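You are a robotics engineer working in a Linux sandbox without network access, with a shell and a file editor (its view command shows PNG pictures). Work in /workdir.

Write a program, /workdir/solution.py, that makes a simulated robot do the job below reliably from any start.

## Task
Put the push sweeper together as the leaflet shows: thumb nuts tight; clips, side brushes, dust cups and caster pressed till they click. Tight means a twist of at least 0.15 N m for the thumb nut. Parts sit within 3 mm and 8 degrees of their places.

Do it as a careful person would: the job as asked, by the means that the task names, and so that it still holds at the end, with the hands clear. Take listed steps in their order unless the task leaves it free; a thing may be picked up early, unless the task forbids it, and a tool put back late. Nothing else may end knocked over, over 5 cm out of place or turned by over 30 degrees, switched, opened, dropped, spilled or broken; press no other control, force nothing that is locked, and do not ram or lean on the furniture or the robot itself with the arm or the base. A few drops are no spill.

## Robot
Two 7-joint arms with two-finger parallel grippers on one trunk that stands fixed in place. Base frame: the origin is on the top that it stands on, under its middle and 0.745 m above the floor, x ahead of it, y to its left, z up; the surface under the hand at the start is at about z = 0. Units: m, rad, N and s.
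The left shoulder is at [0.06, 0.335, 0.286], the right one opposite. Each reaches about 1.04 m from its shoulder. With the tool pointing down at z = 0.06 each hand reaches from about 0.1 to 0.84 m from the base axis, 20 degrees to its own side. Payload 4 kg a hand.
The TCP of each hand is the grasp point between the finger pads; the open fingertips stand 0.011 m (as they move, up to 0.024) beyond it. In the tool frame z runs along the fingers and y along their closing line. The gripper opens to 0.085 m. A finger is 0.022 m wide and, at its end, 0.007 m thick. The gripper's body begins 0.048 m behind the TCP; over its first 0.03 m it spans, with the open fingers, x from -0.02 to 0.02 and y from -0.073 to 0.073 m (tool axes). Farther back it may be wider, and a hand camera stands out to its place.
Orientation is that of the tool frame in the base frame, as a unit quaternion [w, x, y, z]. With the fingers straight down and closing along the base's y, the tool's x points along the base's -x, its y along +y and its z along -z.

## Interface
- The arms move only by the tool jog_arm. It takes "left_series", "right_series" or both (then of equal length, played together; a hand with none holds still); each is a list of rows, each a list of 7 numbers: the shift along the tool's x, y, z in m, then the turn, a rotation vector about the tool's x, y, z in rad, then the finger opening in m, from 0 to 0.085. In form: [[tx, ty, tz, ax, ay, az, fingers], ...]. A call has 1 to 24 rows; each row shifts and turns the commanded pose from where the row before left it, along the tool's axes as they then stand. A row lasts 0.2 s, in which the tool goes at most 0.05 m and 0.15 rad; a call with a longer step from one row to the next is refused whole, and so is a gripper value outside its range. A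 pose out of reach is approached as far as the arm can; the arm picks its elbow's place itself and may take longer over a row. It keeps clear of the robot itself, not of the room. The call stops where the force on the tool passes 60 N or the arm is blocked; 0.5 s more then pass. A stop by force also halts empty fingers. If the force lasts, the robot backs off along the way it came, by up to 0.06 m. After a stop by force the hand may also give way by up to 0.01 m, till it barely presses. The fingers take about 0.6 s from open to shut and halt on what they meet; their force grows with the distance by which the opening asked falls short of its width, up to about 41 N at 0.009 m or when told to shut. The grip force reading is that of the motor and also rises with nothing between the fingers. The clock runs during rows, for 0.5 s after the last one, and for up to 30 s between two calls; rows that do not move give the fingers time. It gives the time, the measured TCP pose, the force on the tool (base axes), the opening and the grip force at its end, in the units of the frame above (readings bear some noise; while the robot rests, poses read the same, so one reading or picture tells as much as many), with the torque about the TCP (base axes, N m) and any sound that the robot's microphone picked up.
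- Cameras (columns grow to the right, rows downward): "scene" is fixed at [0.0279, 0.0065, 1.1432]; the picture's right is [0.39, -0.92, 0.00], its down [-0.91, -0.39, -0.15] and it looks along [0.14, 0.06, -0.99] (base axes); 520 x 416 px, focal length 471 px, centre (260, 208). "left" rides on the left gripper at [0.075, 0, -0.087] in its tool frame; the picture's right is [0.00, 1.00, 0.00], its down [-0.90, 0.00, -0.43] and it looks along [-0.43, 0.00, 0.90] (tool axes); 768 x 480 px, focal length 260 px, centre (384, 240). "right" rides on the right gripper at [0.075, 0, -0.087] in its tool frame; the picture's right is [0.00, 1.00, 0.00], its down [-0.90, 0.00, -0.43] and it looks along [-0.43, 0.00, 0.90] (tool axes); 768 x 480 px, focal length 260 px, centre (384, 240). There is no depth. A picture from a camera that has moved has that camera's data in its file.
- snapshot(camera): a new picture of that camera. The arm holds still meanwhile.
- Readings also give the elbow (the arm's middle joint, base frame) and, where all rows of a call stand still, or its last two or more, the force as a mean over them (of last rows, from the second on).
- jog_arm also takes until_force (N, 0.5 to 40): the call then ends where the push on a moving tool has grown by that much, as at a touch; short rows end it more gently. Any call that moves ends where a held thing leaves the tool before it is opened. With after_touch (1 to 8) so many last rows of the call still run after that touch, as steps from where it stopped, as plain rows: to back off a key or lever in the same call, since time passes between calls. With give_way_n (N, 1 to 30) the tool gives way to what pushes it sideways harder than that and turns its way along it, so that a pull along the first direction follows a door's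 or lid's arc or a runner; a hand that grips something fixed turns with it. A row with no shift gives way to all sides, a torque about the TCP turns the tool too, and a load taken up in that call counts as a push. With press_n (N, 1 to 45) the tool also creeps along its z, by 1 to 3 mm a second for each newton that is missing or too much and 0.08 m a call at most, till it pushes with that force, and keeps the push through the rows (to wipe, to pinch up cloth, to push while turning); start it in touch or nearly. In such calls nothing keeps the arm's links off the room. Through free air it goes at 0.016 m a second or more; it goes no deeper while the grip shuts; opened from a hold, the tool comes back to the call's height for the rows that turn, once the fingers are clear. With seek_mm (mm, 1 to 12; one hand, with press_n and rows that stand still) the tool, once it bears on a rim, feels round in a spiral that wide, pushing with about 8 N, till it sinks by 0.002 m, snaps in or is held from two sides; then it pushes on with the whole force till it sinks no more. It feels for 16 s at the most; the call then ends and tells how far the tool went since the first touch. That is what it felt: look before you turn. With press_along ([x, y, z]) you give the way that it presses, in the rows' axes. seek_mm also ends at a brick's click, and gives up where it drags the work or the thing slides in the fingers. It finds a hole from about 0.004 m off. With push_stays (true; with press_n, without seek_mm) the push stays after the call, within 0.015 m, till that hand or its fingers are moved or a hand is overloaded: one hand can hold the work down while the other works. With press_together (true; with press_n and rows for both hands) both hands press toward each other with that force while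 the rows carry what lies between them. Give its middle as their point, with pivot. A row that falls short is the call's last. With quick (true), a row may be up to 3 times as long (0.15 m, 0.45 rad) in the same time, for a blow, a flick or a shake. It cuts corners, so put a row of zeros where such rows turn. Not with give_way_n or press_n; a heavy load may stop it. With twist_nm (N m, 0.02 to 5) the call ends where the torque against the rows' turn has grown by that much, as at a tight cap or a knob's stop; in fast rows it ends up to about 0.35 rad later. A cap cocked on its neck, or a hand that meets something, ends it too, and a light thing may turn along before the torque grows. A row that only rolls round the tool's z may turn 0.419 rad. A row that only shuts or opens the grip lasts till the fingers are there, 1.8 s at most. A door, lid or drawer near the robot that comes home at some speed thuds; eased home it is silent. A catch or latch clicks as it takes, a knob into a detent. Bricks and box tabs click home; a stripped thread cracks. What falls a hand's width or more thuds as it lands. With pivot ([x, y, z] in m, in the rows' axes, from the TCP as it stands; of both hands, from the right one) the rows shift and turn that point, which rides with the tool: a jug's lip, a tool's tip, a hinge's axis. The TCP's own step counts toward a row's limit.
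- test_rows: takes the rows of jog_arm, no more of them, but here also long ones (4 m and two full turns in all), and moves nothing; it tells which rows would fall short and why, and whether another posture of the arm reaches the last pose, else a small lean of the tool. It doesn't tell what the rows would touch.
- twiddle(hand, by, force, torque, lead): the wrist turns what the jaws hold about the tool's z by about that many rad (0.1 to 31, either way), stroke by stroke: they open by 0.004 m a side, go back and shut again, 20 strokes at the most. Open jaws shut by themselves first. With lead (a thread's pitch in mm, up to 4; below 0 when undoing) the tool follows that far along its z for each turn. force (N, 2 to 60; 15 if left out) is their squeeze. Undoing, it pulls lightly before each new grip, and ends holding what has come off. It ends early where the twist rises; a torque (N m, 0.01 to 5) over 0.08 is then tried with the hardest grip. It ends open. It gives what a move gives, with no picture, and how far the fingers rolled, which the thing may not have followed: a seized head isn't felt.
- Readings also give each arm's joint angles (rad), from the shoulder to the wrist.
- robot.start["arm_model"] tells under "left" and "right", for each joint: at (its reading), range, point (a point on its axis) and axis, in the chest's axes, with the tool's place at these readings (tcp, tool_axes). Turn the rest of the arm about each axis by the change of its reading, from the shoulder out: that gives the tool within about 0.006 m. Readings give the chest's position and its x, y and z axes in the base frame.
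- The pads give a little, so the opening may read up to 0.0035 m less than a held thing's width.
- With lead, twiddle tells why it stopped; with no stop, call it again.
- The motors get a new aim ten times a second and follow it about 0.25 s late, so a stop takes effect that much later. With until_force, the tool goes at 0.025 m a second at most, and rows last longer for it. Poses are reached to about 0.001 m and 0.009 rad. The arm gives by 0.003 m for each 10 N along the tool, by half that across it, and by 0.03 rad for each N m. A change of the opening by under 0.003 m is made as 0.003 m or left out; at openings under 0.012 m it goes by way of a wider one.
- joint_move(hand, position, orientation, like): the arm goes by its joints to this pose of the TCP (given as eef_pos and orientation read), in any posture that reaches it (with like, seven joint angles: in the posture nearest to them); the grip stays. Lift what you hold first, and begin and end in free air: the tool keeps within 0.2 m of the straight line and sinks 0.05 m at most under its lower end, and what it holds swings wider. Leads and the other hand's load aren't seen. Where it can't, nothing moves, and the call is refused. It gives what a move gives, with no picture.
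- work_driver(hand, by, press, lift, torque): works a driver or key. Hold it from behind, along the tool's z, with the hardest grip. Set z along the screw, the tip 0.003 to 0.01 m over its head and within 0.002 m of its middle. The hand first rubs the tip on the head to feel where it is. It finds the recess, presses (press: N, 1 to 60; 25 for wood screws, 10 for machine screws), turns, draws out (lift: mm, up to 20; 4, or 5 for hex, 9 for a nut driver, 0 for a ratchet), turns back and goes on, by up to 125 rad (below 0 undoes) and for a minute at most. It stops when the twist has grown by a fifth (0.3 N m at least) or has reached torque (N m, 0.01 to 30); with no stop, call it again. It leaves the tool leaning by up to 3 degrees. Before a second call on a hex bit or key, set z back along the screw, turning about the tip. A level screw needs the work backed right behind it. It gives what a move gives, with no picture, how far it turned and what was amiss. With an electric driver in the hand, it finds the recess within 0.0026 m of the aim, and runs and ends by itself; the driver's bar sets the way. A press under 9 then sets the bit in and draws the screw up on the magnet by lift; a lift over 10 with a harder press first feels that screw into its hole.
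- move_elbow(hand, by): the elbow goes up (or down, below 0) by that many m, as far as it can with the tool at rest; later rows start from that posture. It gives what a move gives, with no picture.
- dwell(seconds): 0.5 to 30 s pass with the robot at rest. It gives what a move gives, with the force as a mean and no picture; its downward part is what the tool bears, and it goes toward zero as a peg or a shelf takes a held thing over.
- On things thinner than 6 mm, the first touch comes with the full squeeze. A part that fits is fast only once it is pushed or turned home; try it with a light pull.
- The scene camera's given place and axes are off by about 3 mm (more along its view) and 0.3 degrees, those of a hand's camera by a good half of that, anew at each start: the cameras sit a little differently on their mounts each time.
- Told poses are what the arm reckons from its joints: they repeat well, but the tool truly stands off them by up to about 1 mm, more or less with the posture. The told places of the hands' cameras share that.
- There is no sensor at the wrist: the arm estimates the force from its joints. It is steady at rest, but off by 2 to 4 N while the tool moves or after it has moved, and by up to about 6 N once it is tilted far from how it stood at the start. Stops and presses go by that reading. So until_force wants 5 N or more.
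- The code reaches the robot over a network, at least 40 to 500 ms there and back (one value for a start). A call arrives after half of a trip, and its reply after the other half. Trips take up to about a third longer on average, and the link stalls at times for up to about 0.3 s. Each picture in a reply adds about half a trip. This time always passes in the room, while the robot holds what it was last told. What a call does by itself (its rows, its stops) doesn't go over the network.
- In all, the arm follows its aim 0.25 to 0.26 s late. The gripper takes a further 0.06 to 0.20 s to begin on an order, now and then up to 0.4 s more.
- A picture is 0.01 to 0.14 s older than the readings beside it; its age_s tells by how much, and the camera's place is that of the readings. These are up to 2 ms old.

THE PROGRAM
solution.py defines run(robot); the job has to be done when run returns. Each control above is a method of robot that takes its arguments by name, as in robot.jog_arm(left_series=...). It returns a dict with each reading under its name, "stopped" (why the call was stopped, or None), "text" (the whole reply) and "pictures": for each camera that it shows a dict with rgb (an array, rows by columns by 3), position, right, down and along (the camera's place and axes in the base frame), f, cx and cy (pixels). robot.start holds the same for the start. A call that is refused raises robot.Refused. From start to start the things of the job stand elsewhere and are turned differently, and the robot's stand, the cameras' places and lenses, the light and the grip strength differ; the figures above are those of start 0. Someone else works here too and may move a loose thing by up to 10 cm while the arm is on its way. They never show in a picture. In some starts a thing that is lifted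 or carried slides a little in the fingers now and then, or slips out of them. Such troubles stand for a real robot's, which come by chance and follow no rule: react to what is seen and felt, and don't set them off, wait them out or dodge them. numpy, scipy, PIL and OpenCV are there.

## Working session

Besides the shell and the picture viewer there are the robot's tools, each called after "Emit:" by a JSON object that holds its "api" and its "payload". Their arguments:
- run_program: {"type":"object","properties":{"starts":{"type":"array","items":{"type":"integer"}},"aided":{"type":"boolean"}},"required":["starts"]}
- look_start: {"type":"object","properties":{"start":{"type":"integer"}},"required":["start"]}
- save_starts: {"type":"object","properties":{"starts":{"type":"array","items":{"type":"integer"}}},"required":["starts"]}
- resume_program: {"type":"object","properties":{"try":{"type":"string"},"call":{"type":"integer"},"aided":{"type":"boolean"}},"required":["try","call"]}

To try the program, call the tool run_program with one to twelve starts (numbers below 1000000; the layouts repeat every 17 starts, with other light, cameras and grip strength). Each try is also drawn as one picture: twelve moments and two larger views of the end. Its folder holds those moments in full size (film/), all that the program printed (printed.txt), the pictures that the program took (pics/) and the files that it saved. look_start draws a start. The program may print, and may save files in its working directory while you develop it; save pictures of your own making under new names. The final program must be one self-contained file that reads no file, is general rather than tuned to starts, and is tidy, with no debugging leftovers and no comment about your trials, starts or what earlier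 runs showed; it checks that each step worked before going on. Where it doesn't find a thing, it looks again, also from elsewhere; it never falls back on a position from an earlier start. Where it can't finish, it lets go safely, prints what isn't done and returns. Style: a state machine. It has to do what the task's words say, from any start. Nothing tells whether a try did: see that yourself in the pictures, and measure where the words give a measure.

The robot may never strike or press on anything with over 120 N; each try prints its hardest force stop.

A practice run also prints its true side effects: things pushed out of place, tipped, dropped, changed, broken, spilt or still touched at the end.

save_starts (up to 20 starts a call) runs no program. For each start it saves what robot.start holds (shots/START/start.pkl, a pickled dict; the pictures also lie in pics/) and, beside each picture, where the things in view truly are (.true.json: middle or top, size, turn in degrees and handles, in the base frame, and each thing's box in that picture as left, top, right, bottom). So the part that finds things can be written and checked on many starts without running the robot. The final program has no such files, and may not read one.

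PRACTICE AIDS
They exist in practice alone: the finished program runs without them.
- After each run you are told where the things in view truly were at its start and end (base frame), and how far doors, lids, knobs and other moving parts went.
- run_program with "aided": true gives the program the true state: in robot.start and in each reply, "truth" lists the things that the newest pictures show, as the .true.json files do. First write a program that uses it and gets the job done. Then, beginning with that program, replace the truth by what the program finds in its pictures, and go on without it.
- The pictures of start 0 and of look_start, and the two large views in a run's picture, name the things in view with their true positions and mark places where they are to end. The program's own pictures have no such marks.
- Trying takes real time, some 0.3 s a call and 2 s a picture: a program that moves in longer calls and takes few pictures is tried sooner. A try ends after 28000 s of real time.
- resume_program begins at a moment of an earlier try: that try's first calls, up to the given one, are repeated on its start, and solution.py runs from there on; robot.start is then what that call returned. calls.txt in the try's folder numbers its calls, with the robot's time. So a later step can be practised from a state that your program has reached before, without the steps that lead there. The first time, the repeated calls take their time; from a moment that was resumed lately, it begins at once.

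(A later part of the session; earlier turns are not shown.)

```bash
cd /workdir; cat src/h_motion.py
```

```text
# ---------------------------------------------------------------- moving the arms

class Setback(Exception):
    """A step did not go as planned; the job takes stock and tries again."""


class Slip(Setback):
    """A part has left the fingers."""


class Refusal(Setback):
    """The robot has refused a call."""


class Room:
    """Where it is safe to move. Walls are not seen: they are taken to stand clear of everything that is."""

    WAYS = circle(1, sides=48)
    WALL_GAP = 0.016            # by which the bounds lie inside the walls, at the least

    def __init__(self):
        self.bounds = np.full(len(self.WAYS), -math.inf)
        self.hoped = 0.0                    # the room beyond the bounds on which a trip counts; the arm feels its way there
        self.walled = np.zeros(len(self.WAYS), bool)        # the ways in which a wall has been felt
        self.shell = self.leaflet = None
        self.parts, self.stands = [], []
        self.open_places = {kind: list(kind.places) for kind in KINDS}
        self.on_table = np.zeros((0, 2))
        self.heard_click = False

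    @property
    def wanted(self):
        """The kinds that are still to be fitted, in the leaflet's order."""
        return [kind for kind in KINDS if self.open_places[kind]]

    @property
    def loose(self):
        return [part for part in self.parts if not part.fitted]

    @property
    def fitted(self):
        """The parts in the shell, whose own frames are given in the shell's."""
        return [part.at(self.shell.frame @ part.frame) for part in self.parts if part.fitted]

    def extents(self, centres, radii):
        """How far a set of balls reaches in each of the ways."""
        return (np.atleast_2d(centres)[..., :2] @ self.WAYS.T + np.reshape(radii, (-1, 1))).max(-2)

    def widen(self, centres, radii):
        self.bounds = np.maximum(self.bounds, self.extents(centres, radii))

    def hope_only_for(self, extents):
        self.hoped = np.clip(extents.max(0) + 0.02 - self.bounds, 0, self.hoped)

    def wall_gap(self, points):
        return (self.bounds + self.hoped - points[..., :2] @ self.WAYS.T).min(-1)

    def is_in_shell(self, point, margin=MM):
        return Thing(SHELL_BULK, self.shell.frame).distance(point[None] * (1, 1, 0))[0] < margin

    def fixtures(self):
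        return [POLE] + [self.leaflet] * (self.leaflet is not None)

    def lying_about(self):
        """The loose parts that there is good reason to believe in, and their stands."""
        parts = [part for part in self.loose if part.is_sure or part.evidence > 0.2]
        return parts + [part.stand for part in parts if part.stand and part.is_sure] + self.stands

    def clutter(self):
        """The shell as a block, and the parts that lie about."""
        return self.lying_about() + ([Thing(SHELL_BULK, self.shell.frame)] if self.shell else [])

    def obstacles(self, but=None):
        """All that is on the table, in its true shape."""
        return [thing for thing in self.lying_about() if thing is not but] + [self.shell] + self.fitted


class Arm:
    """One arm with its gripper and camera."""

    def __init__(self, robot, side, room):
        self.robot, self.side, self.room = robot, side, room
        self.chain = Chain(robot.start, side)
        self.reading, self.other = robot.start, None
        self.mount, self.calibrated = np.eye(4), False
        self.camera_offsets = []                        # of the camera's told place from where the tool's puts it
        self.aim, self.grip = self.tool, FULL_OPEN      # what the arm and the fingers were last told
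        self.load = None                                # the part in the fingers, in the tool's frame
        self.parked = False
        self.chance = np.random.default_rng(0)

    # ---- readings

    @property
    def tool(self):
        w, x, y, z = self.reading[self.side + "_orientation"]
        return pose(self.reading[self.side + "_eef_pos"], Rotation.from_quat([x, y, z, w]).as_matrix())

    @property
    def posture(self):
        return np.array(self.reading[self.side + "_joint angles"], float)

    @property
    def opening(self):
        return float(np.clip(self.reading[self.side + "_width"], 0, FULL_OPEN))

    @property
    def force(self):
        return np.array(self.reading[self.side + "_wrist_force"], float)

    @property
    def twist(self):
        """The torque that holds the tool back from rolling forward."""
        return -float(self.tool[:3, 2] @ self.reading[self.side + "_moment"])

    @property
    def level_axes(self):
        """Along the pads, across them and upward."""
        across = self.tool[:3, 1]
        up = unit(EZ - across * across[2])
        return np.c_[np.cross(across, up), across, up]

    @property
    def carried(self):
        return self.load.at(self.tool @ self.load.frame)

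    def call(self, control, aim=None, **arguments):
        """Works a control; aim is the pose that it leaves the arm with, where that is known."""
        try:
            reply = getattr(self.robot, control)(**arguments)
        except self.robot.Refused as refusal:
            raise Refusal(f"{control} was refused: {refusal}") from refusal
        self.reading = self.other.reading = {**self.reading, **reply}
        self.aim = self.tool if aim is None or reply["stopped"] else aim
        self.room.heard_click |= bool(re.search("heard:.*(snap|click)", reply["text"]))
        if self.load and ("left the tool" in str(reply["stopped"]) or self.opening < 2 * MM):
            load, self.load = self.load, None
            raise Slip(f"the {load.kind.name} has slipped out")
        return reply

    # ---- the body as an obstacle

    def body(self):
        return self.chain.limbs(self.posture) + [Thing(hand_shape(round(self.opening / MM)), self.tool)]

    def blockers(self, posture, tool, opening, with_other=True):
        """What may stand in the way of this hand's camera."""
        own = [Thing(hand_shape(round(opening / MM)), tool), self.chain.limbs(posture)[0], self.chain.column()]
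        return own + [self.other.chain.column()] + self.other.body() * with_other + self.room.fixtures()

    def view_of(self, picture):
        """A view whose place is reckoned as the tool's is, so that the two are off in the same way."""
        self.camera_offsets.append(picture["position"] - apply(self.tool, CAMERA[:3, 3]))
        picture = {**picture, "position": picture["position"] - np.mean(self.camera_offsets, 0)}
        return View(picture, self.mount, self.blockers(self.posture, self.tool, self.opening))

    def look(self):
        return self.view_of(self.call("snapshot", self.aim, camera=self.side)["pictures"][self.side])

    def clearance(self, postures, opening, things, load=None, with_other=True):
        """For each posture: the gap to the walls, to the robot and fixtures, and to the table and these things."""
        centres, radii = self.chain.beads(postures, opening)
        if load is not None:
            tools = self.chain.forward(postures)[1]
            points = apply(load.frame, load.shape.points[::1 + len(load.shape.points) // 60])
            centres = np.concatenate([centres, points @ tools[:, :3, :3].transpose(0, 2, 1) + tools[:, None, :3, 3]], 1)
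            radii = np.r_[radii, np.zeros(len(points))]

        def gap(obstacles, first=0):
            points = centres[:, first:].reshape(-1, 3)
            least = np.min([t.distance(points, 0.09) for t in obstacles] or [np.ones(len(points))], 0)
            return (least.reshape(len(postures), -1) - radii[first:]).min(1)

        upper, hand = slice(0, Chain.UPPER_BEADS), slice(Chain.LIMB_BEADS, None)
        folded = norm(centres[:, upper, None] - centres[:, None, hand]) - radii[upper, None] - radii[hand]
        other = [self.other.chain.column()] + (self.other.bulk() if with_other else [self.other.chain.raised_arm()])
        robot = np.min([folded.min((1, 2)), gap([self.chain.column()], Chain.UPPER_BEADS),
                        gap(other + self.room.fixtures())], 0)
        table = np.minimum((centres[..., 2] - radii).min(1), gap(things, Chain.LIMB_BEADS))
        return (self.room.wall_gap(centres) - radii).min(1), robot, table

    def extents(self, postures):
        return self.room.extents(*self.chain.beads(postures, self.opening))

    def bulk(self):
        return self.chain.limbs(self.posture) + [Thing(HAND_BULK, self.tool)]

    def margin(self, postures, with_other=True, daring=0.0):
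        """By how much each posture is clear enough to pass through."""
        opening = self.opening if self.load else max(self.opening, self.grip)
        walls, robot, table = self.clearance(postures, opening, self.room.clutter(), self.load, with_other)
        return np.min([walls + 2 * daring, robot - 0.015 + daring, table - 0.012 + 0.5 * daring], 0)

    def strain(self, tools, opening, things):
        """How near each pose comes to the joints' limits and to obstacles; infinite where it can't be taken."""
        postures, slack = self.chain.solve(tools)
        cost, reached = np.full(len(tools), math.inf), slack > 0.05
        if reached.any():
            walls, robot, table = self.clearance(postures[reached], opening, things, with_other=False)
            gaps = np.array([(slack[reached] - 0.05) / 0.25, (walls + 0.012) / 0.05, (robot - 0.009) / 0.03, table / 0.004])
            nearness = np.maximum(1 - gaps, 0) ** 2
            cost[reached] = np.where(gaps.min(0) > 0, np.array([0.3, 1, 1, 1]) @ nearness, math.inf)
        return cost + 0.4 * norm((tools[:, :3, 3] - self.chain.shoulder)[:, :2]) ** 2

    # ---- long moves, by the joints

    def postures_about(self, middle, count, radii, heights, tilt):
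        """Postures, and their poses, with the tool more or less downward, drawn from all round a point."""
        draw = self.chance.uniform
        heading, yaw, out = draw(-math.pi, math.pi, count), draw(-math.pi, math.pi, count), draw(*radii, count)
        tools = np.tile(np.eye(4), (count, 1, 1))
        tools[:, :3, :3] = Rotation.from_euler("ZY", np.c_[yaw, draw(-tilt, tilt, count)]).as_matrix() @ DOWN
        tools[:, :3, 3] = np.c_[middle[0] + out * np.cos(heading), middle[1] + out * np.sin(heading), draw(*heights, count)]
        postures, slack = self.chain.solve(tools)
        return postures[slack > 0.1], tools[slack > 0.1]

    def route(self, goal, daring):
        """Postures that lead to the goal by straight moves of the joints, or None."""
        ends = np.array([self.posture, goal])
        needed = min(0, self.margin(ends, daring=daring).min() - 0.002)

        def span(a, b):
            return norm((b - a) * (0.5, 0.6, 0.4, 0.5, 0.25, 0.25, 0.12))

        def is_free(a, b):
            return all(self.margin(np.linspace(a, b, 3 + int(span(a, b) / step)), daring=daring).min() >= needed
                       for step in (0.08, 0.012))

        if is_free(*ends):
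            return [goal]
        tools = self.chain.forward(ends)[1]
        raised, slack = self.chain.solve(np.array([shifted(tool, EZ * up) for tool in tools for up in (0.02, 0.06, 0.15)]))
        upright = ends * (1, 0.15, 1, 1, 1, 1, 1)
        stops = np.vstack([upright, upright + upright[:, [2]] * (1, 0, -1, 0, 0, 0, 0), raised[slack > 0],
                           np.repeat(ends, 40, 0) + self.chance.normal(0, 0.25, (80, 7)) * (1, 1, 0, 1, 1, 1, 1),
                           self.postures_about(self.chain.shoulder, 600, (0.15, 0.6), (0.1, 0.5), 0.4)[0]])
        stops = stops[((stops > self.chain.limits[:, 0] + 0.05) & (stops < self.chain.limits[:, 1] - 0.05)).all(1)]
        stops = stops[self.margin(stops, daring=daring) >= needed]
        stops = np.vstack([ends, stops[np.argsort(span(ends[0], stops) + span(stops, goal))[:150]]])
        lengths, known = span(stops[:, None], stops) + 0.1, {(0, 1): False}
        lengths[0, 1] = lengths[1, 0] = 0
        while len(known) < 250:
            before, path = dijkstra(lengths, indices=1, return_predecessors=True)[1], [0]
            if before[0] < 0:
                break
            while path[-1] != 1:
                path.append(before[path[-1]])
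            for a, b in zip(path, path[1:]):
                if (a, b) not in known:
                    known[a, b] = known[b, a] = is_free(stops[a], stops[b])
                    lengths[a, b] = lengths[b, a] = 0.5 * lengths[a, b] * known[a, b]
                if not known[a, b]:
                    break
            else:
                return list(stops[path[1:]])
        return None

    def legs(self, start, end):
        """Splits a move of the joints until the tool keeps near the straight line in each leg."""
        path = self.chain.forward(np.linspace(start, end, 9))[1][:, :3, 3]
        strays = norm(path - np.linspace(path[0], path[-1], 9)).max() > 0.12
        sinks = path[:, 2].min() < min(path[0, 2], path[-1, 2]) - 0.025
        middle = (start + end) / 2
        return self.legs(start, middle) + self.legs(middle, end) if strays or sinks else [end]

    def swing(self, posture, tool):
        """One leg of a long move; where the robot refuses it, rows follow the same path."""
        x, y, z, w = Rotation.from_matrix(tool[:3, :3]).as_quat().tolist()
        try:
            stopped = self.call("joint_move", tool, hand=self.side, position=tool[:3, 3].tolist(),
                                orientation=[w, x, y, z], like=posture.tolist())["stopped"]
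        except Refusal:
            dbg('REFUSED', self.side, self.posture, posture, tool[:3, 3], 'other', self.other.posture, self.clearance(np.linspace(self.posture, posture, 9), self.opening, []))
            if np.abs(posture - self.posture).max() < 0.3:
                return self.slide(tool)
            halfway = (self.posture + posture) / 2
            self.swing(halfway, self.chain.forward(halfway[None])[1][0])
            return self.swing(posture, tool)
        if stopped:
            raise Setback(f"the {self.side} arm was {stopped}")

    def feel_way(self, posture):
        """Where a leg leads into space that may hold a wall, goes there in steps so short that it is only touched."""
        room, ends = self.room, self.chain.beads(np.array([self.posture, posture]), self.opening)[0]
        path = np.linspace(self.posture, posture, 2 + int(norm(ends[1] - ends[0]).max() / (2.5 * MM)))
        tools, bounds = self.chain.forward(path)[1], self.extents(path) - room.WALL_GAP
        bounds = np.maximum.accumulate(np.maximum(bounds, room.bounds))
        is_new = np.r_[False, (np.diff(bounds, axis=0) > 0).any(1), False]
        for k in np.flatnonzero(is_new[:-1] | is_new[1:]):
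            before = self.force
            self.swing(path[k], tools[k])
            lag = norm(self.tool[:3, 3] - tools[k, :3, 3])
            dbg('  felt', k, round(lag / MM, 1), round(norm(self.force - before), 1), (bounds[k] - room.bounds).max().round(4))
            if is_new[k] and (lag > 1.2 * MM and norm(self.force - before) > 6 or lag > 3 * MM):
                room.walled |= bounds[k] > bounds[k - 1]
                room.hoped = room.hoped * ~room.walled
                self.swing(path[max(k - 8, 0)], tools[max(k - 8, 0)])
                raise Setback(f"the {self.side} arm has touched a wall")
            room.bounds = bounds[k]

    def travel(self, tool):
        """Goes to a far pose of the tool, round whatever is in the way."""
        goal = self.chain.solve(tool[None])[0][0]
        if np.abs(goal - self.posture).max() < 0.01:
            return
        route = self.route(goal, 0) or self.route(goal, 0.006) or self.route(goal, 0.012)
        if route is None:
            raise Setback(f"the {self.side} arm finds no free way")
        self.parked = False
        legs = [leg for a, b in zip([self.posture] + route, route) for leg in self.legs(a, b)]
        for leg, frame in zip(legs, [*self.chain.forward(np.array(legs))[1][:-1], tool]):
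            self.feel_way(leg)
            self.swing(leg, frame)

    def park(self, tools=()):
        """Folds the arm up high, out of the way of the other one and of these poses of its tool."""
        postures = self.other.chain.solve(np.reshape(tools, (-1, 4, 4)))[0] if len(tools) else self.other.posture[None]
        if len(tools) > 1:
            postures = np.linspace(postures[0], postures[-1], 7)
        centres, radii = self.other.chain.beads(postures, FULL_OPEN)

        def room_left(posture, tool):
            bulk = self.chain.limbs(posture) + [Thing(HAND_BULK, tool)]
            return min((thing.distance(centres.reshape(-1, 3), 0.2).reshape(len(postures), -1) - radii).min()
                       for thing in bulk)

        if self.parked and room_left(self.posture, self.tool) > 0.05:
            return
        headings = np.sign(self.chain.shoulder[1]) * np.arange(-165, 166, 15) * DEG
        spots = np.array([flat_pose(*self.chain.shoulder[:2], heading) @ pose((0.23, 0, 0.5), turn(EZ * math.pi) @ DOWN)
                          for heading in headings])
        stands = self.chain.solve(spots)[0]
        merits = [10 * min(margin, 0) + min(room_left(posture, tool), 0.12) - 0.01 * abs(heading - 0.3 * headings[-1] / 3)
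                  for margin, posture, tool, heading in zip(self.margin(stands), stands, spots, headings)]
        self.travel(spots[np.argmax(merits)])
        self.parked = True

    # ---- short moves, along straight lines

    def jog(self, rows, **options):
        aim = self.aim
        for row in rows:
            aim = aim @ pose(row[:3], turn(row[3:]))
        series = {self.side + "_series": [[*map(float, row), self.grip] for row in rows]}
        self.parked = False
        return self.call("jog_arm", None if "press_n" in options else aim, **series, **options)

    def step(self, target, pace):
        """Tells the tool to go straight to a pose, by so much in each row."""
        shift, spin = apply(inverse(self.aim), target[:3, 3]), turn_of(inverse(self.aim) @ target)
        count = int(np.clip(math.ceil(max(norm(shift) / pace, norm(spin) / 0.14)), 1, 24))
        stopped = self.jog([np.r_[turn(-spin * k / count) @ shift, spin] / count for k in range(count)])["stopped"]
        if stopped:
            raise Setback(f"the {self.side} arm was {stopped}")

    def slide(self, target, pace=0.012):
        """Goes straight to a pose, through free air."""
        self.step(target, pace)
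        if norm(self.tool[:3, 3] - target[:3, 3]) > 2 * MM:         # after a push, the arm's own aim lies elsewhere
            self.aim = self.tool
            self.step(target, pace)
        if norm(self.tool[:3, 3] - target[:3, 3]) > 5 * MM:
            self.aim = self.tool
            raise Setback(f"the {self.side} hand falls short of its aim")

    def sink(self, target, up=EZ):
        """Comes down to a pose in short steps, as far as nothing is in the way; tells whether it got there."""
        unloaded, depth = self.force, (self.aim[:3, 3] - target[:3, 3]) @ up
        for height in np.linspace(depth, 0, max(math.ceil(depth / (3.8 * MM)), 1) + 1)[1:]:
            self.step(shifted(target, up * height), 2 * MM)
            lag = (self.tool[:3, 3] - self.aim[:3, 3]) @ up
            if lag > 1.3 * MM and (self.force - unloaded) @ up > 3.5 or lag > 3.5 * MM:
                dbg('    blocked', round(lag / MM, 1), self.force - unloaded, 'to go', round(norm(target[:3, 3] - self.tool[:3, 3]) / MM, 1))
                self.step(shifted(self.aim, up * lag), 2 * MM)
                return False
        return True

    def push_down(self, force, rows=np.zeros((10, 6)), **options):
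        return self.jog(rows, press_n=force, press_along=(-self.aim[2, :3]).tolist(), **options)

    def roll(self, angle, pace, lead=0.0, **options):
        """Turns the tool about its z by so much in each row, following a thread; tells whether it was stopped."""
        count = math.ceil(abs(angle) / pace)
        return bool(self.jog(np.tile(np.r_[EZ * lead / math.tau, EZ] * angle / count, (count, 1)), **options)["stopped"])

        self.grip = float(np.clip(opening, 0, FULL_OPEN))
        if abs(self.opening - self.grip) > 1.5 * MM:
            self.jog(np.zeros((1, 6)))

    def can_open_wide(self, posture):
        return self.clearance(posture[None], FULL_OPEN, [], with_other=False)[1][0] > 0.014

    def open_wide(self):
        """Opens an empty hand fully, unless the robot's own body is in the way."""
        if not self.load and self.can_open_wide(self.posture):
            self.set_grip(FULL_OPEN)
```

```bash
cd /workdir; cat src/i_plan.py src/j_scout.py
```

```text
# ---------------------------------------------------------------- choosing an arm and a grasp

CARRY_HEIGHT = 0.074
WIDE_PLAY, CLOSE_PLAY = 5 * MM, 2 * MM
SECOND_TRIP, TURNING_TRIP = 1.0, 5.0         # costs
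STROKE = 120 * DEG              # the turn that a nut is given in one grip


def rise_of(thing):
    """How far a thing has to be lifted to pass over all the others."""
    return max(CARRY_HEIGHT - thing.corners[:, 2].min(), 0.03)


def backed_off(tools, rise):
    """The poses from which open fingers come down: straight above, but in the plane of their pads."""
    way = EZ - tools[..., :3, 1] * tools[..., 2:3, 1]
    result = tools.copy()
    result[..., :3, 3] += way * rise / np.maximum(way[..., 2:], 0.5)
    return result


def poise(tools, openings, weight):
    """The cost of the tool's lean, for rows of poses with one opening each; infinite where it meets the table."""
    lean, slant = np.arccos(np.clip(-tools[..., 2, 2], -1, 1)), np.abs(tools[..., 2, 1])
    cost = np.where((lean < 72 * DEG) & (slant < 0.6), weight * lean ** 2 + 5 * slant ** 2, math.inf)
    for opening in np.unique(openings):
        beads, chosen = hand_beads(round(opening / MM)), np.isfinite(cost) & (openings == opening)[:, None]
        heights = (tools[chosen][:, 2, :3] @ beads[:, :3].T + tools[chosen][:, 2, 3:] - beads[:, 3]).min(1)
        cost[chosen] += np.where(heights > 0.7 * MM, np.maximum(1 - heights / (3 * MM), 0), math.inf)
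    return cost


@lru_cache(maxsize=None)
def landings(kind):
    """The ways to set a part down: its frames when it is let go, those in which it then rests, and their costs."""
    ways = (EX,) if kind.spins is ROUND else (EX, -EX, EY, -EY)
    choices = [(rest, rest, TURNING_TRIP * trips) for rest, trips in zip(kind.rests, kind.trips)]
    choices += [(spun(way * angle * DEG) @ kind.rests[0], kind.rests[0], 1.5 * angle / max(kind.rights_itself, 30))
                for angle in range(10, kind.rights_itself + 1, 10) for way in ways]
    frames, rests, costs = zip(*((frame @ spin, rest @ spin, cost) for frame, rest, cost in choices for spin in kind.spins))
    frames = [shifted(frame, -EZ * apply(frame, kind.shape.corners)[:, 2].min()) for frame in frames]
    return np.array(frames), np.array(rests), np.array(costs)


@dataclass(eq=False)
class Plan:
    """One trip of one part."""
    arm: Arm
    part: Part
    grasp: np.ndarray           # the tool in the part's frame
    width: float
    goal: np.ndarray            # the part's frame at the end, in the shell's frame if it goes to a place
    cost: float
    place: np.ndarray = None
    play: float = WIDE_PLAY     # between the part and each open finger, where it is taken


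def cheapest(plans):
    return min((plan for plan in plans if plan and math.isfinite(plan.cost)), key=lambda plan: plan.cost, default=None)


class Planner:
    """Finds the easiest way to bring a part to a place, by way of a spot on the table where that helps."""

    def __init__(self, room, arms):
        self.room, self.arms = room, arms
        self.failures = []

    def shun(self, arm, tool):
        """Makes poses like this one dearer from now on."""
        self.failures.append((arm, tool))

    def costs(self, arm, tools, openings, rise, things, weight):
        """The cost of coming down to each pose; the rows of poses have one opening each."""
        cost = poise(tools, openings, weight)
        for tool in [tool for failed, tool in self.failures if failed is arm]:
            near = norm(tools[..., :3, 3] - tool[:3, 3]) < 0.04
            cost += near * (0.3 + 1.5 * (np.sum(tools[..., :3, :3] * tool[:3, :3], (-2, -1)) > 2.6))
        for (height, share), opening in itertools.product(((0, 1), (0.012, 0), (rise, 1)), np.unique(openings)):
            usable = np.isfinite(cost) & (openings == opening)[:, None]
            strain = arm.strain(backed_off(tools[usable], height), opening, things)
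            cost[usable] += strain if share else np.where(np.isfinite(strain), 0, math.inf)
        return cost

    def taking(self, arm, part, grasps, play, others):
        """The cost of each grasp (row) in each of its turns (column) on a part that lies so."""
        tools = part.frame @ part.kind.spins @ grasps.frames[:, None]
        return self.costs(arm, tools, grasps.widths + 2 * play, rise_of(part), others + [part], 1.5)

    def can_take(self, plan):
        """Whether the planned grasp is still free."""
        part, opening = plan.part, np.array([plan.width + 2 * plan.play])
        return math.isfinite(self.costs(plan.arm, (part.frame @ plan.grasp)[None, None], opening, rise_of(part),
                                        self.room.obstacles(part) + [part], 0)[0, 0])

    def placing(self, arm, kind, grasps, place, others):
        """The same for a part in its place."""
        there = Thing(kind.shape, self.room.shell.frame @ place)
        tools = there.frame @ kind.spins @ grasps.frames[:, None]
        cost = self.costs(arm, tools, grasps.widths + 2 * CLOSE_PLAY, rise_of(there), others, 6)
        steps = range(-1, round(STROKE / math.tau * len(ROUND)) + 2) if kind.threaded else [0]
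        return np.mean([np.roll(cost, step, 1) for step in steps], 0)

    def pressing(self, arm, part):
        """The pose in which shut fingers bear on the top of a part, or None."""
        grasps = from_above(0, part.shape.high[2] / MM)
        tools = (part.frame @ ROUND @ grasps.frames[:, None]).reshape(1, -1, 4, 4)
        cost = self.costs(arm, tools, np.zeros(1), 0.04, self.room.obstacles(), 10)[0]
        cost += 0.1 * (3 - np.sum(tools[0, :, :3, :3] * arm.tool[:3, :3], (1, 2)))
        return tools[0, cost.argmin()] if np.isfinite(cost).any() else None

    def best(self, parts, places, may_stage=True):
        """The next trip toward putting one of the parts into one of the places, or None."""
        kind = parts[0].kind
        placings = [(arm, place, self.placing(arm, kind, kind.grasps, place, self.room.obstacles()))
                    for arm in self.arms for place in places]
        least = min(placing.min() for _, _, placing in placings)
        for play, grasps in itertools.product((WIDE_PLAY, CLOSE_PLAY), (kind.grasps, kind.pinches)):
            plan = cheapest(self.direct(part, placings, play, self.room.obstacles(part)) for part in parts if part.is_upright)
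            if plan and (plan.cost < least + SECOND_TRIP + 0.8 or not may_stage):
                return plan
            staged = [self.staging(arm, part, grasps, play, placings) for part in parts for arm in self.arms
                      if part.is_upright or grasps is kind.pinches]
            plan = cheapest([plan] + staged)
            if plan:
                return plan
        return None

    def direct(self, part, placings, play, others):
        """The best trip from where a part stands straight to a place."""
        kind, plans = part.kind, []
        takings = {arm: self.taking(arm, part, kind.grasps, play, others) for arm in self.arms}
        for arm, place, placing in placings:
            costs = takings[arm].min(1) + placing.min(1)
            row = costs.argmin()
            first, last = kind.spins[takings[arm][row].argmin()], kind.spins[placing[row].argmin()]
            plans.append(Plan(arm, part, first @ kind.grasps.frames[row], kind.grasps.widths[row],
                              place @ last @ inverse(first), costs[row], place, play))
        return cheapest(plans)

    def staging(self, arm, part, grasps, play, placings):
        """The best trip of this arm that leaves the part lying better than it does."""
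        taking = self.taking(arm, part, grasps, play, self.room.obstacles(part))
        rows = np.flatnonzero(np.isfinite(taking.min(1)))
        holds = Grasps(part.kind.spins[taking.argmin(1)] @ grasps.frames, grasps.widths)[rows]
        plan = self.setting_down(arm, part, holds, taking.min(1)[rows], placings) if len(rows) else None
        return plan and replace(plan, play=play)

    def setting_down(self, arm, part, holds, so_far, placings=()):
        """The best of these holds, with a spot and a way to put the part on the table."""
        frames, rests, extra = landings(part.kind)
        others, spots = self.room.obstacles(part), self.free_spots(part)
        openings = holds.widths + 2 * WIDE_PLAY
        rough = so_far[:, None] + extra + poise(frames @ holds.frames[:, None], openings, 1.5)
        rows, columns = np.unravel_index(np.argsort(rough, None), rough.shape)
        firsts = np.sort(np.unique(rows * 100 + np.round(extra[columns] * 10), return_index=True)[1])[:12]
        rows, columns = rows[firsts], columns[firsts]
        goals = spots @ frames[columns, None]
        costs = self.costs(arm, goals @ holds.frames[rows, None], openings[rows], CARRY_HEIGHT, others, 1.5)
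        costs += (so_far[rows] + extra[columns] + SECOND_TRIP)[:, None]
        plans = []
        for spot in np.argsort(costs.min(0))[::2 if part.kind.spins is ROUND else 1][:24]:
            k = costs[:, spot].argmin()
            if not costs[k, spot] + 1 < min([plan.cost for plan in plans], default=math.inf):
                break
            staged = Part(part.shape, spots[spot] @ rests[columns[k]], part.kind)
            onward = self.outlook(staged, extra[columns[k]], placings, others) if placings else 0
            plans.append(Plan(arm, part, holds.frames[rows[k]], holds.widths[rows[k]], goals[k, spot], costs[k, spot] + onward))
        return cheapest(plans)

    def outlook(self, part, awkwardness, placings, others):
        """Roughly how hard it will be to get any farther with a part that lies so."""
        if part.is_upright:
            plan = self.direct(part, placings, WIDE_PLAY, others)
            return min(plan.cost, 4) if plan else 4
        frames, _, extra = landings(part.kind)
        pinches, better = part.kind.pinches, extra < awkwardness
        putting = poise(frames[better] @ pinches.frames[:, None], pinches.widths + 2 * WIDE_PLAY, 1.5)
        putting = (putting + extra[better] % TURNING_TRIP).min(1)
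        rows = np.isfinite(putting)
        return min([5] + [(self.taking(arm, part, pinches[rows], WIDE_PLAY, others).min(1) + putting[rows]).min() - 2
                          for arm in self.arms if rows.any()])

    def free_spots(self, part):
        """Frames, turned every way, on free spots of the table that both arms reach well."""
        room, cells = self.room, table_grid(0.02)[0]
        hull = ConvexHull(room.on_table).equations
        cells = cells[(cells[:, :2] @ hull[:, :2].T + hull[:, 2]).max(1) < -0.5 * part.shape.radius]
        things = [t for t in room.clutter() + room.fixtures() if t is not part] + [a.chain.column() for a in self.arms]
        gaps = np.min([t.distance(cells + EZ * 0.002, 0.2) for t in things], 0) - part.shape.radius
        reaches = np.abs([norm((cells - arm.chain.shoulder)[:, :2]) - 0.43 for arm in self.arms])
        costs = reaches.max(0) + 0.5 * reaches.min(0) + 4 * np.maximum(0.045 - gaps, 0) + 100 * (gaps < 0.012)
        spots = []
        while not spots or len(spots) < 7 * 12 and costs.min() < 100:
            cell = cells[costs.argmin()]
            costs[norm(cells - cell) < 0.09] = math.inf
            spots += [flat_pose(*cell[:2], yaw) for yaw in np.arange(0, 360, 30) * DEG]
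        return np.array(spots)

    def onward(self, plan, places):
        """A new goal for the part in the fingers: one of the places if that can be, else the table."""
        arm, kind = plan.arm, plan.part.kind
        hold, plans = Grasps(inverse(arm.load.frame)[None], np.array([plan.width])), []
        for place in places:
            costs = self.placing(arm, kind, hold, place, self.room.obstacles())[0]
            plans.append(replace(plan, goal=place @ kind.spins[costs.argmin()], cost=costs.min(), place=place))
        return cheapest(plans) or self.setting_down(arm, plan.part, hold, np.zeros(1))


# ---------------------------------------------------------------- keeping track of what is on the table

SEEN_IN_PASSING = leeway((10, 10, 0.7), (0.25, 0.25, 10))
ELBOW_ROOM, LEAST_ROOM = 0.105, 0.06


class Scout:
    """Looks round with the hands' cameras and keeps the room's list of things up to date."""

    def __init__(self, room, arms):
        self.room, self.arms = room, arms
        self.cells = table_grid(0.03)[0]
        self.unseen = np.zeros(len(self.cells))
        self.surroundings = ELBOW_ROOM
        self.dismissed, self.has_lost_shell = [], False

    def stake_out(self, thing, radius):
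        """A thing shows that there is table under it and room about it."""
        self.room.widen(thing.centre if isinstance(thing, Part) else thing.corners, radius)
        self.room.on_table = np.vstack([self.room.on_table, thing.corners[::7, :2]])

    # ---- what one view tells

    def track_shell(self, view, others=()):
        """Fits the shell to the view, as far as that shows it."""
        shell, hiding = self.room.shell, self.room.fitted + list(others)
        shell = shell.at(flat_pose(*shell.frame[:2, 3], yaw_of(shell.frame)))
        share = view.shows(apply(shell.frame, SHELL.points[::20]), others).mean()
        if share < 0.05:
            return

        def fitted_from(frame):
            return refit(view, shell.at(frame), leeway((5, 5, 0), (0, 0, 2)), SEEN_IN_PASSING, others=hiding)

        frame, agreement = fitted_from(shell.frame)
        if agreement < 0.55 and share > 0.15:
            fingers = apply(view.told @ inverse(CAMERA), np.zeros(3))
            moved, better = max((fitted_from(sweep(view, shell, np.arange(-15, 15.1, 1.5) * DEG, 19, hiding, about))
                                 for about in (shell.centre, fingers)), key=lambda result: result[1])
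            frame, agreement = (moved, better) if better > agreement + 0.05 else (frame, agreement)
        dbg('  shell', round(share, 2), round(agreement, 2), off(frame, shell.frame)) if agreement < 0.55 or norm(frame - shell.frame)[:3].max() > 0.02 else 0
        if agreement > 0.42:
            self.room.shell = shell.at(frame)
        elif share > 0.15:
            self.has_lost_shell = True
            raise Setback("the shell doesn't show where it should be")

    def find_shell_again(self):
        """Looks for the shell from higher up, round about where it last was."""
        room, views = self.room, []
        probes = room.shell.centre + lattice((0.24, 0.24, 0), 0.04)

        def merit(viewpoint):
            novelty = min([norm(view.eye - viewpoint.eye) for view in views] + [0.2])
            return viewpoint.shows(probes).mean() * novelty

        for _ in range(4):
            views.append(self.best_view(
                self.arms, lambda arm: arm.postures_about(room.shell.centre, 700, (0, 0.15), (0.2, 0.3), 0.3), merit))
            frame, agreement = find_shell(views, [part for part in room.parts if part.fitted], room.fixtures())
            dbg('  found shell', round(agreement, 2), off(frame, room.shell.frame))
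            if agreement > 0.45:
                room.shell, self.has_lost_shell = Thing(SHELL, frame), False
                return self.stake_out(room.shell, LEAST_ROOM)
        raise Setback("the shell is not to be found")

    def notice(self, view, held=()):
        """Takes in all that a view shows; gives the score of each part that is in it."""
        room = self.room
        self.track_shell(view, held)
        finder = Finder(view, [Thing(SHELL_BULK, room.shell.frame), *held], room.wanted)
        scores = {}
        for sighting in filter(self.is_likely, finder.parts(room.loose)):
            part = self.take_in(sighting, view.eye)
            if part:
                scores[part] = sighting.score
        for part in room.loose:
            if part not in scores and finder.misses(part):
                dbg('  missed', part.kind.name, part.centre, round(part.evidence, 2))
                room.parts.remove(part)
            elif part in scores and part.is_sure:
                self.stake_out(part, self.surroundings)
        self.unseen[self.covered_by(view)] *= 0.1
        dbg('  notice', [f'{p.kind.name[:7]}{s:.2f}' + '^' * (not p.is_upright) for p, s in scores.items()])
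        return scores

    def is_likely(self, part):
        foot = part.centre[None] * (1, 1, 0) + EZ * MM
        things = self.room.fixtures() + [arm.chain.column() for arm in self.arms] + self.room.stands * (not part.kind.perch)
        return all(thing.distance(foot)[0] > 0 for thing in things)

    def take_in(self, new, eye):
        """Merges a sighting with what is known to lie there; gives the part that it stands for, if any."""
        rivals = [old for old in self.room.loose if old.overlaps(new)]
        part = max((old for old in rivals if old.kind is new.kind), key=lambda old: old.trust, default=new)
        if any(old is not part and (old.studied or old.trust + 0.3 * old.evidence > new.trust + 0.3 * part.evidence)
               for old in rivals):
            return None
        self.room.parts = [old for old in self.room.parts if old not in rivals] + [part]
        if all(norm(eye - other) > 0.03 for other in part.eyes):
            part.evidence = min(part.evidence + max(new.score - new.kind.doubt, 0), 1)
            part.eyes += (eye,)
        shift, twist = part.offset_from(new.frame)
        is_near = new.seen_from < 0.3
        if part.studied and not (is_near and shift > 7 * MM and new.score > new.kind.doubt + 0.15):
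            return part
        if twist > 25 * DEG and 0.7 * part.trust < new.trust < part.trust / 0.7:
            part.evidence = min(part.evidence, 0.3)
        if is_near or new.trust > part.trust:
            part.move_to(new.frame)
            part.score, part.seen_from, part.studied, part.askew = new.score, new.seen_from, False, False
        return part

    # ---- looking for things

    def covered_by(self, viewpoint):
        """The cells of the table that a camera sees well."""
        distances = norm(self.cells - viewpoint.eye)
        seen = (distances < 0.5) & (viewpoint.eye[2] > 0.6 * distances) & (self.unseen > 0)
        seen[seen] = viewpoint.shows(self.cells[seen], [Thing(SHELL_BULK, self.room.shell.frame)], 0.015)
        return seen

    def doubt(self, around, spread):
        """Marks the table about a point as wanting a look."""
        cells, room = self.cells, self.room
        near = np.min([norm((cells - arm.chain.shoulder)[:, :2]) for arm in self.arms], 0) < 0.8
        free = np.all([thing.distance(cells + EZ * 0.01) > 0.01 for thing in room.fixtures() + room.clutter()], 0)
        before = apply(inverse(room.leaflet.frame), cells)[:, 0] < 0.2
        want = np.exp(-(norm((cells - around)[:, :2]) / spread) ** 2) * near * free * before
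        self.unseen = np.maximum(self.unseen, want * (want > 0.1))

    def best_view(self, arms, draw, merit):
        """Takes a picture from the best of the postures that are drawn for these arms."""
        choices = []
        for arm in arms:
            postures, tools = draw(arm)
            free = arm.margin(postures, with_other=False) > 0 if len(postures) else []
            for posture, tool in zip(postures[free][:80], tools[free]):
                viewpoint = Viewpoint(tool @ CAMERA, arm.blockers(posture, tool, FULL_OPEN, with_other=False))
                effort = 0.4 * arm.parked + 0.03 * np.abs(posture - arm.posture).max()
                choices.append((merit(viewpoint) * (1 - effort), arm, tool))
        if not choices:
            raise Setback("there is no room to take a look")
        _, arm, tool = max(choices, key=lambda choice: choice[0])
        arm.other.park([tool])
        arm.travel(tool)
        arm.open_wide()
        return arm.look()

    def look_round(self, arms=None):
        """Takes in the view that shows most of what has not been seen."""
        self.notice(self.best_view(
            arms or self.arms, lambda arm: arm.postures_about(arm.chain.shoulder, 1800, (0.15, 0.6), (0.2, 0.3), 0.5),
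            lambda viewpoint: self.unseen @ self.covered_by(viewpoint)))

    def views_of(self, point, spread, count=3):
        """Near views of what lies about a point, from different sides."""
        probes, views = point + lattice((spread, spread, 0), spread / 2), []
        hiding = [thing for thing in self.room.obstacles() if thing.distance(point[None])[0] > 5 * MM]

        def merit(viewpoint):
            novelty = min([angle_between(view.eye - point, viewpoint.eye - point) for view in views] + [50 * DEG])
            steepness = min(unit(viewpoint.eye - point)[2], 0.85)
            shown = viewpoint.shows(probes, hiding, 6 * MM).mean()
            return (shown * steepness) ** 2 * (novelty + 0.1) / max(norm(viewpoint.eye - point), 0.19 + spread / 2)

        for _ in range(count):
            views.append(self.best_view(
                self.arms, lambda arm: arm.postures_about(point, 700, (0, 0.22), (0.08, 0.18), 0.45), merit))
            self.track_shell(views[-1])
        return views

    def accept(self, part):
        """Enters a part that has been found in several views, unless it shows too poorly."""
        dbg('  located', part.kind.name, round(part.score, 2), part.centre, 'up', part.frame[2, :3], 'askew' * part.askew)
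        if part.score < max(part.kind.doubt - 0.1, 0.3) or any(
                old.kind is part.kind and old.overlaps(part) for old in self.room.fitted):
            return False
        part.evidence = 0.5
        self.room.parts = [old for old in self.room.parts if old.fitted or old.studied or not old.overlaps(part)] + [part]
        self.stake_out(part, self.surroundings)
        return True

    def study(self, part):
        """Settles from several sides what a part is, and how it lies."""
        room, kind = self.room, part.kind
        part.evidence = min(part.evidence, 0.3)
        self.dismissed.append(part)
        views = self.views_of(part.centre, 0.7 * part.shape.radius)
        room.parts.remove(part)
        others = [thing for thing in room.obstacles() if thing.distance(part.centre[None], 0.15)[0] < 0.15]
        alike = [k for k in room.wanted if k is kind or {k, kind} == {SMALL_GEAR, CASTER}]
        found = max((Locator(k, views, others).at_rest(part.centre) for k in alike), key=lambda p: p.score)
        if found.score < 0.5 and any(thing.distance(found.corners).min() < 8 * MM for thing in others):
            leaning = Locator(kind, views, others).askew(part.centre + lattice((0.025, 0.025, 0.02), 4 * MM))
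            found = leaning if leaning.score > found.score + 0.08 else found
        if self.accept(found):
            self.dismissed.remove(part)
        else:
            for view in views:
                self.notice(view)

    def rummage(self, kind, point, spread):
        """Looks for a part that may have come to lie on other things or in the shell."""
        point = point * (1, 1, 0) + EZ * 0.03
        views = self.views_of(point, 0.7 * spread, 4)
        others = [thing for thing in self.room.obstacles() if thing.distance(point[None], 0.3)[0] < 2 * spread]
        found = Locator(kind, views, others).askew(point + lattice((spread, spread, 0.025), 5 * MM))
        if not self.accept(found):
            for view in views:
                self.notice(view)

    def at_place(self, part, views):
        """The part as the views show it at or straight above the place where it is meant to be, or None."""
        kind, hiding = part.kind, self.room.fitted + [self.room.shell]
        half = min(kind.entry, 10 * MM) / 2
        raised = part.at(shifted(part.frame, EZ * (half - MM)))
        outlines = [Outline(view, raised, hiding) for view in views]
        spans = np.r_[0, 0, half + MM, 0, 0, min(kind.period / 2, 0.3) * (kind.spins is ROUND)]
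        frames = [settle(outlines, part.at(start), leeway((0.5, 0.5, 3), (2, 2, 5)), reaches=(3, 2, 2))
                  for start in [part.frame] + [outline.search(raised, spans) for outline in outlines]]
        agreements = [np.mean([outline.agreement(frame) for outline in outlines]) for frame in frames]
        best = np.argmax(np.add(agreements, 0.03 * (np.arange(len(frames)) == 0)))
        found = replace(part, frame=frames[best], score=agreements[best], evidence=0.5, studied=True)
        dbg('  placed', kind.name, len(views), np.round(agreements, 2), off(found.frame, part.frame))
        return found if found.score > 0.4 and found.height_over(part.frame) is not None else None

    def calibrate(self, arm):
        """Finds how the camera sits on its hand, by looking at the shell from all sides."""
        room, views = self.room, []
        for height, heading in ((0.16, 0), (0.1, 90), (0.16, 180), (0.1, 270)):
            tools = np.array([room.shell.frame @ flat_pose(x, y, (heading + off) * DEG) @ pose((0.02, 0, height), DOWN)
                              for x, y in ((0, 0), (0, 0.07), (0, -0.07), (0.07, 0), (-0.07, 0))
                              for off in (0, -20, 20, -40, 40)])
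            postures, slack = arm.chain.solve(tools)
            usable = (slack > 0.1) & (arm.margin(postures, with_other=False) > 0)
            if usable.any():
                arm.other.park([tools[usable.argmax()]])
                arm.travel(tools[usable.argmax()])
                views.append(arm.look())
        if len(views) < 2:
            raise Setback(f"the {arm.side} hand can't get over the shell")
        frame, mount = find_shell(views)[0], arm.mount
        for _ in range(2):
            mount, frame, agreement = calibrate(views, Thing(SHELL, frame), mount)
        dbg('calibrated', arm.side, len(views), (mount[:3, 3] / MM).round(2), (turn_of(mount) / MM).round(1), round(agreement, 2))
        room.shell = Thing(SHELL, frame)
        if agreement < 0.35:
            raise Setback(f"the {arm.side} camera's views of the shell don't agree")
        arm.mount, arm.calibrated = mount, True
        return views
```

```bash
cd /workdir; sed -n 1,290p src/k_job.py
```

```text
# ---------------------------------------------------------------- the job

class State(Enum):
    GET_BEARINGS = auto()
    SURVEY = auto()
    CHOOSE = auto()
    SEARCH = auto()
    APPROACH = auto()
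    GRASP = auto()
    SET_ASIDE = auto()
    ALIGN = auto()
    INSERT = auto()
    START_THREAD = auto()
    SCREW_DOWN = auto()
    TIGHTEN = auto()
    RELEASE = auto()
    CHECK = auto()
    PRESS = auto()
    RECORD = auto()
    RECOVER = auto()
    FIND_SHELL = auto()
    GIVE_UP = auto()
    CLEAR_HANDS = auto()
    DONE = auto()


PATIENCE = 70                   # rounds of the state machine that one part may take
AIMS = np.array([(0, 0), (0, 0), (0.8, 0), (-0.8, 0), (0, 0.8), (0, -0.8), (1.7, 0), (-1.7, 0), (1, 1.5), (-1, -1.5),
                 (1, -1.5), (-1, 1.5), (2.7, 0), (-2.7, 0)]) * MM        # along and across the pads
PITCH, NEARLY_DOWN, NUDGE, TIGHT = 1.0 * MM, 0.4 * MM, 0.075, 0.21


def off(a, b):  # dbg
    d = inverse(b) @ a  # dbg
    return f'{(d[:3, 3] / MM).round(2)} {(turn_of(d) / DEG).round(1)}'  # dbg


class Job:
    """The state machine: each state is the method of the same name, and returns the next state."""

    def __init__(self, robot):
        self.robot, self.room = robot, Room()
        self.arms = left, right = Arm(robot, "left", self.room), Arm(robot, "right", self.room)
        left.other, right.other = right, left
        self.scout, self.planner = Scout(self.room, self.arms), Planner(self.room, self.arms)
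        self.begin_afresh()

    def begin_afresh(self):
        """Forgets what concerned only the part just fitted."""
        self.plan, self.setback, self.staged = None, None, False
        self.rounds, self.troubles = 0, 0
        self.last_place, self.leads = None, []
        self.is_placed = self.is_tight = self.has_slid_down = self.room.heard_click = False
        self.rejections = 0                             # of the way in which the part sits, since it was last taken

    def run(self, state=State.GET_BEARINGS):
        while state is not State.DONE:
            dbg(state.name, self.arms[0].reading['time'])
            try:
                state = getattr(self, state.name.lower())()
            except Setback as setback:
                print(f"{state.name}: {setback}")
                self.setback, self.troubles, self.rounds = setback, self.troubles + 1, self.rounds + 2
                state = State.RECOVER if self.rounds < PATIENCE + 12 else State.GIVE_UP
        left = [f"{kind.name} ({len(self.room.open_places[kind])})" for kind in self.room.wanted]
        print("not done: " + ", ".join(left) if left else "the sweeper is put together")

    @property
    def arm(self):
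        return self.plan.arm

    @property
    def kind(self):
        return self.plan.part.kind

    @property
    def placed(self):
        """The part as it will be at the end of its trip."""
        plan = self.plan
        return Part(plan.part.shape, plan.goal if plan.place is None else self.room.shell.frame @ plan.goal, self.kind)

    def seat(self, above=0.0):
        """The tool's pose when the part is so far above the end of its trip."""
        return shifted(self.placed.frame @ self.plan.grasp, EZ * above)

    def hover(self):
        """The tool's pose before it comes down to take the part."""
        return backed_off(self.plan.part.frame @ self.plan.grasp, rise_of(self.plan.part))

    def gap(self):
        return self.arm.tool[2, 3] - self.seat()[2, 3]

    def sits(self, part, place):
        height = part and part.height_over(self.room.shell.frame @ place)
        return height is not None and height < part.kind.headroom

    # ---- finding things

    def get_bearings(self):
        room = self.room
        for arm in self.arms:
            centres, radii = arm.chain.beads(arm.posture[None], FULL_OPEN)
            room.widen(centres[0], radii)
            room.widen(arm.chain.shoulder, 0.1)
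        room.widen(np.zeros(3), 0.2)
        if self.troubles:
            for arm in self.arms:
                arm.slide(arm.aim @ spun(EY * 0.15 * self.troubles * (-1) ** self.troubles))
        views = [arm.look() for arm in self.arms]
        shell, agreement = find_shell(views)
        leaflet, legibility = find_leaflet(views, shell)
        dbg('  bearings', round(agreement, 2), round(legibility, 2))
        if agreement < 0.2:
            raise Setback("the shell is not in sight")
        room.shell, room.leaflet = Thing(SHELL, shell), Thing(LEAFLET, leaflet)
        room.widen(room.leaflet.corners, 0)
        self.scout.stake_out(room.shell, ELBOW_ROOM)
        self.scout.doubt(room.shell.centre, 0.5)
        for arm in self.arms:
            arm.slide(shifted(arm.aim, EZ * (0.38 - arm.aim[2, 3])), 0.03)
        return State.SURVEY

    def survey(self):
        room, scout = self.room, self.scout
        for arm in self.arms:
            if not arm.calibrated:
                for view in scout.calibrate(arm):
                    scout.notice(view)
                for _ in range(3):
                    scout.look_round([arm])
        for _ in range(6):
            if all(sum(part.kind is kind and part.evidence > 0.2 for part in room.loose) >= len(kind.places) for kind in KINDS):
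                break
            scout.look_round()
        scout.surroundings = LEAST_ROOM
        dbg([(p.kind.name, round(p.evidence, 2)) for p in sorted(self.room.parts, key=lambda p: KINDS.index(p.kind))])
        return State.CHOOSE

    def choose(self):
        room, self.plan, self.is_placed, self.room.hoped = self.room, None, False, 0.0
        self.rounds += 1
        if not room.wanted or self.rounds > PATIENCE:
            return State.CLEAR_HANDS
        kind = room.wanted[0]
        places = room.open_places[kind]
        parts = sorted((part for part in room.loose if part.kind is kind and part.is_sure),
                       key=lambda part: -part.trust - max(part.evidence, part.studied))[:len(places)]
        if len(parts) < len(places):
            return State.SEARCH
        for part in parts:
            if not part.studied and (kind is CASTER or not part.is_upright or self.troubles > 1):
                self.scout.study(part)
                return State.CHOOSE
        parts, may_stage = [part for part in parts if room.is_in_shell(part.centre)][:1] or parts, not self.staged
        for part, place in itertools.product(parts, places):
            if self.sits(part, place):
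                parts, places, may_stage = [part], [place], False
        self.plan, self.leads = self.planner.best(parts, places, may_stage), []
        if self.plan is None or self.plan.cost > 5:
            for part in parts:
                self.scout.stake_out(part, ELBOW_ROOM)
            self.plan = self.planner.best(parts, places, may_stage)
        for beyond in (0.015, 0.035, 0.065, 0.1, 0.15):
            if self.plan is None:
                room.hoped = beyond * ~room.walled
                self.plan = self.planner.best(parts, places, may_stage)
        if self.plan is None:
            for part in parts:
                part.studied = False
            raise Setback(f"no grasp on the {kind.name} can be reached")
        dbg('PLAN', kind.name, self.plan.arm.side, round(self.plan.cost, 2), 'staged' if self.plan.place is None else self.plan.place[:3, 3], self.plan.part.centre.round(3), 'w', round(self.plan.width / MM, 1), 'lean', round(math.acos(np.clip(-(self.plan.part.frame @ self.plan.grasp)[2, 2], -1, 1)) / DEG), round(math.acos(np.clip(-self.seat()[2, 2], -1, 1)) / DEG))
        take = self.plan.part.frame @ self.plan.grasp
        room.hope_only_for(self.arm.extents(self.arm.chain.solve(np.array([take, self.hover(), self.seat()]))[0]))
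        return State.APPROACH

    def search(self):
        """One step in the search for a part: at doubtful sightings, where it last was, then everywhere."""
        room, scout, kind, last = self.room, self.scout, self.room.wanted[0], self.last_place
        unsure = [part for part in room.loose if part.kind is kind and not part.is_sure
                  and not any(other.kind is kind and other.overlaps(part) for other in scout.dismissed)]
        likely = [part for part in unsure if part.evidence > 0.12 or len(self.leads) == 1]
        if likely:
            scout.study(max(likely, key=lambda part: part.evidence))
            return State.CHOOSE
        if not self.leads:
            if last is not None:
                scout.doubt(last, 0.15)
                self.leads += [scout.look_round] * (0 if room.is_in_shell(last, 0.02) else 2)
                self.leads += [partial(scout.rummage, kind, last, 0.08)]
            self.leads += [scout.look_round] * 3 + [partial(scout.rummage, kind, room.shell.centre, 0.14)]
            self.leads += [partial(scout.doubt, room.shell.centre, 0.7)] + [scout.look_round] * 8 + [scout.dismissed.clear]
        self.leads.pop(0)()
        return State.CHOOSE

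    # ---- taking a part

    def approach(self):
        arm, part, planned, hover = self.arm, self.plan.part, self.plan.part.frame, self.hover()
        arm.other.park([hover, self.seat(0.05)])
        if not arm.can_open_wide(arm.chain.solve(hover[None])[0][0]):
            arm.set_grip(self.plan.width + 2 * self.plan.play)
        arm.travel(hover)
        arm.open_wide()
        self.last_place = part.centre
        if self.plan.place is not None and self.sits(part, self.plan.place) and (self.rejections < 2 or self.kind.threaded):
            self.room.parts.remove(part)
            return State.RELEASE
        score = self.scout.notice(arm.look()).get(part, 0)
        if not part.studied and score < part.kind.doubt + 0.1:
            part.evidence = min(part.evidence, 0.3)
        is_there = part in self.room.parts and part.is_sure
        dbg('  seen', round(score, 2), is_there, off(part.frame, planned))
        is_as_planned = norm(apply(planned, part.shape.centre) - part.centre) < 0.012 and (
            norm(turn_of(part.frame @ inverse(planned))) < 20 * DEG)
        return State.GRASP if is_there and is_as_planned and self.planner.can_take(self.plan) else State.CHOOSE

    def grasp(self):
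        plan, arm, part, room = self.plan, self.arm, self.plan.part, self.room
        arm.grip = min(plan.width + 2 * plan.play, FULL_OPEN)
        arm.slide(backed_off(part.frame @ plan.grasp, 0.03))
        free = leeway((1, 1, 1), (3, 3, 3)) if part.askew else leeway((20, 20, 0.4), (0, 0, 20))
        frame, agreement = refit(arm.look(), part, leeway((3, 3, 0), (0, 0, 3)) * (not part.askew), free,
                                 others=[room.shell] + room.fitted)
        dbg('  close', round(agreement, 2), off(frame, part.frame))
        part.evidence, part.studied = 0.3, False
        if agreement < 0.45 * part.score:
            raise Setback(f"the {part.kind.name} is no longer where it was")
        target = frame @ plan.grasp
        if not arm.sink(target, unit((backed_off(target, 1) - target)[:3, 3])):
            raise Setback(f"the fingers met something on their way to the {part.kind.name}")
        arm.set_grip(0)
        missed = inverse(arm.tool) @ target
        dbg('  width', round(arm.opening / MM, 1), 'missed', off(target, arm.tool), arm.force)
        if abs(arm.opening - plan.width) > 2 * MM + 0.03 * plan.width:
            raise Setback(f"the fingers don't find the {part.kind.name} as it was seen")
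        plan.grasp = plan.grasp @ inverse(pose(missed[:3, 3] * (1, 0, 1), turn(turn_of(missed) * EY)))
        room.parts.remove(part)
        room.stands += [part.stand] * bool(part.stand)
        arm.load, plan.width = Part(part.shape, inverse(plan.grasp), part.kind), arm.opening
        room.heard_click, self.rejections = False, 0
        arm.slide(shifted(arm.aim, EZ * rise_of(part)))
        return State.SET_ASIDE if plan.place is None else State.ALIGN

    def follow_load(self, view):
        """Takes note of how the part lies between the pads; tells whether it has slid or turned there."""
        arm, tool = self.arm, view.told @ inverse(CAMERA)
        load, axes = arm.load.at(tool @ arm.load.frame), arm.level_axes
        outline = Outline(view, load)
        stayed = outline.agreement(settle([outline], load, leeway((0.4, 0.4, 0.7), (0.5, 1, 1)), axes, (3, 2, 2)))
        choices = [refit(view, load, leeway((along, 0, down), (0, 14, 0)),
                         leeway((along + 0.3, 0.4, down + 0.3), (0.5, 8, 1)), axes) for along, down in ((0, 8), (5, 0))]
        choices = [(agreement - 0.06 * order, frame) for order, (frame, agreement) in enumerate(choices)
                   if load.at(frame).centre[2] < load.centre[2] + MM]
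        agreement, frame = max(choices, key=lambda choice: choice[0], default=(0, load.frame))
        shift, twist = load.offset_from(frame)
        has_slid = agreement > max(stayed + 0.18, 0.5) and (shift > 1.2 * MM or twist > 3 * DEG)
        dbg('  load', round(stayed, 2), round(agreement, 2), ((load.at(frame).centre - load.centre) @ axes / MM).round(1), round(twist / DEG, 1), round(arm.opening / MM, 1), 'SLID' * int(has_slid))
        load = load.at(frame) if has_slid else load
        if load.shape.radius > 0.04:        # a long part shows even how it has settled
            frame, agreement = fit(view, load, leeway((1.5, 0.5, 2), (1, 3, 1.5)), axes)
            dbg('  settled', round(agreement, 2), ((load.at(frame).centre - load.centre) @ axes / MM).round(1), (turn_of(frame @ inverse(load.frame)) @ axes / DEG).round(1))
            load = load.at(frame) if agreement > 0.62 else load
        arm.load.frame = inverse(tool) @ load.frame
        self.plan.grasp = inverse(arm.load.frame)
        return has_slid

    def carry_on(self, places):
        """Finds a new goal for the part in the fingers."""
        plan = self.planner.onward(self.plan, places)
        self.plan = plan or replace(self.plan, goal=self.plan.part.frame, place=None)
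        return State.SET_ASIDE if self.plan.place is None else State.ALIGN

    def set_aside(self):
        arm, part = self.arm, self.placed
        arm.other.park([arm.tool, self.seat(0.05)])
        arm.travel(self.seat(rise_of(part)))
        view = arm.look()
        has_slid = self.follow_load(view)
        self.scout.notice(view, [arm.carried])
        if self.rounds < PATIENCE and (has_slid or any(other.overlaps(part) for other in self.room.loose if other.is_sure)):
            self.rounds += 4
            return self.carry_on([])
        arm.slide(self.seat(0.015))
        arm.sink(self.seat(0.5 * MM))
        part.evidence, self.last_place, self.staged = 0.25, part.centre, True
        self.room.parts.append(part)
        self.let_go(WIDE_PLAY)
        self.scout.notice(arm.look())
```

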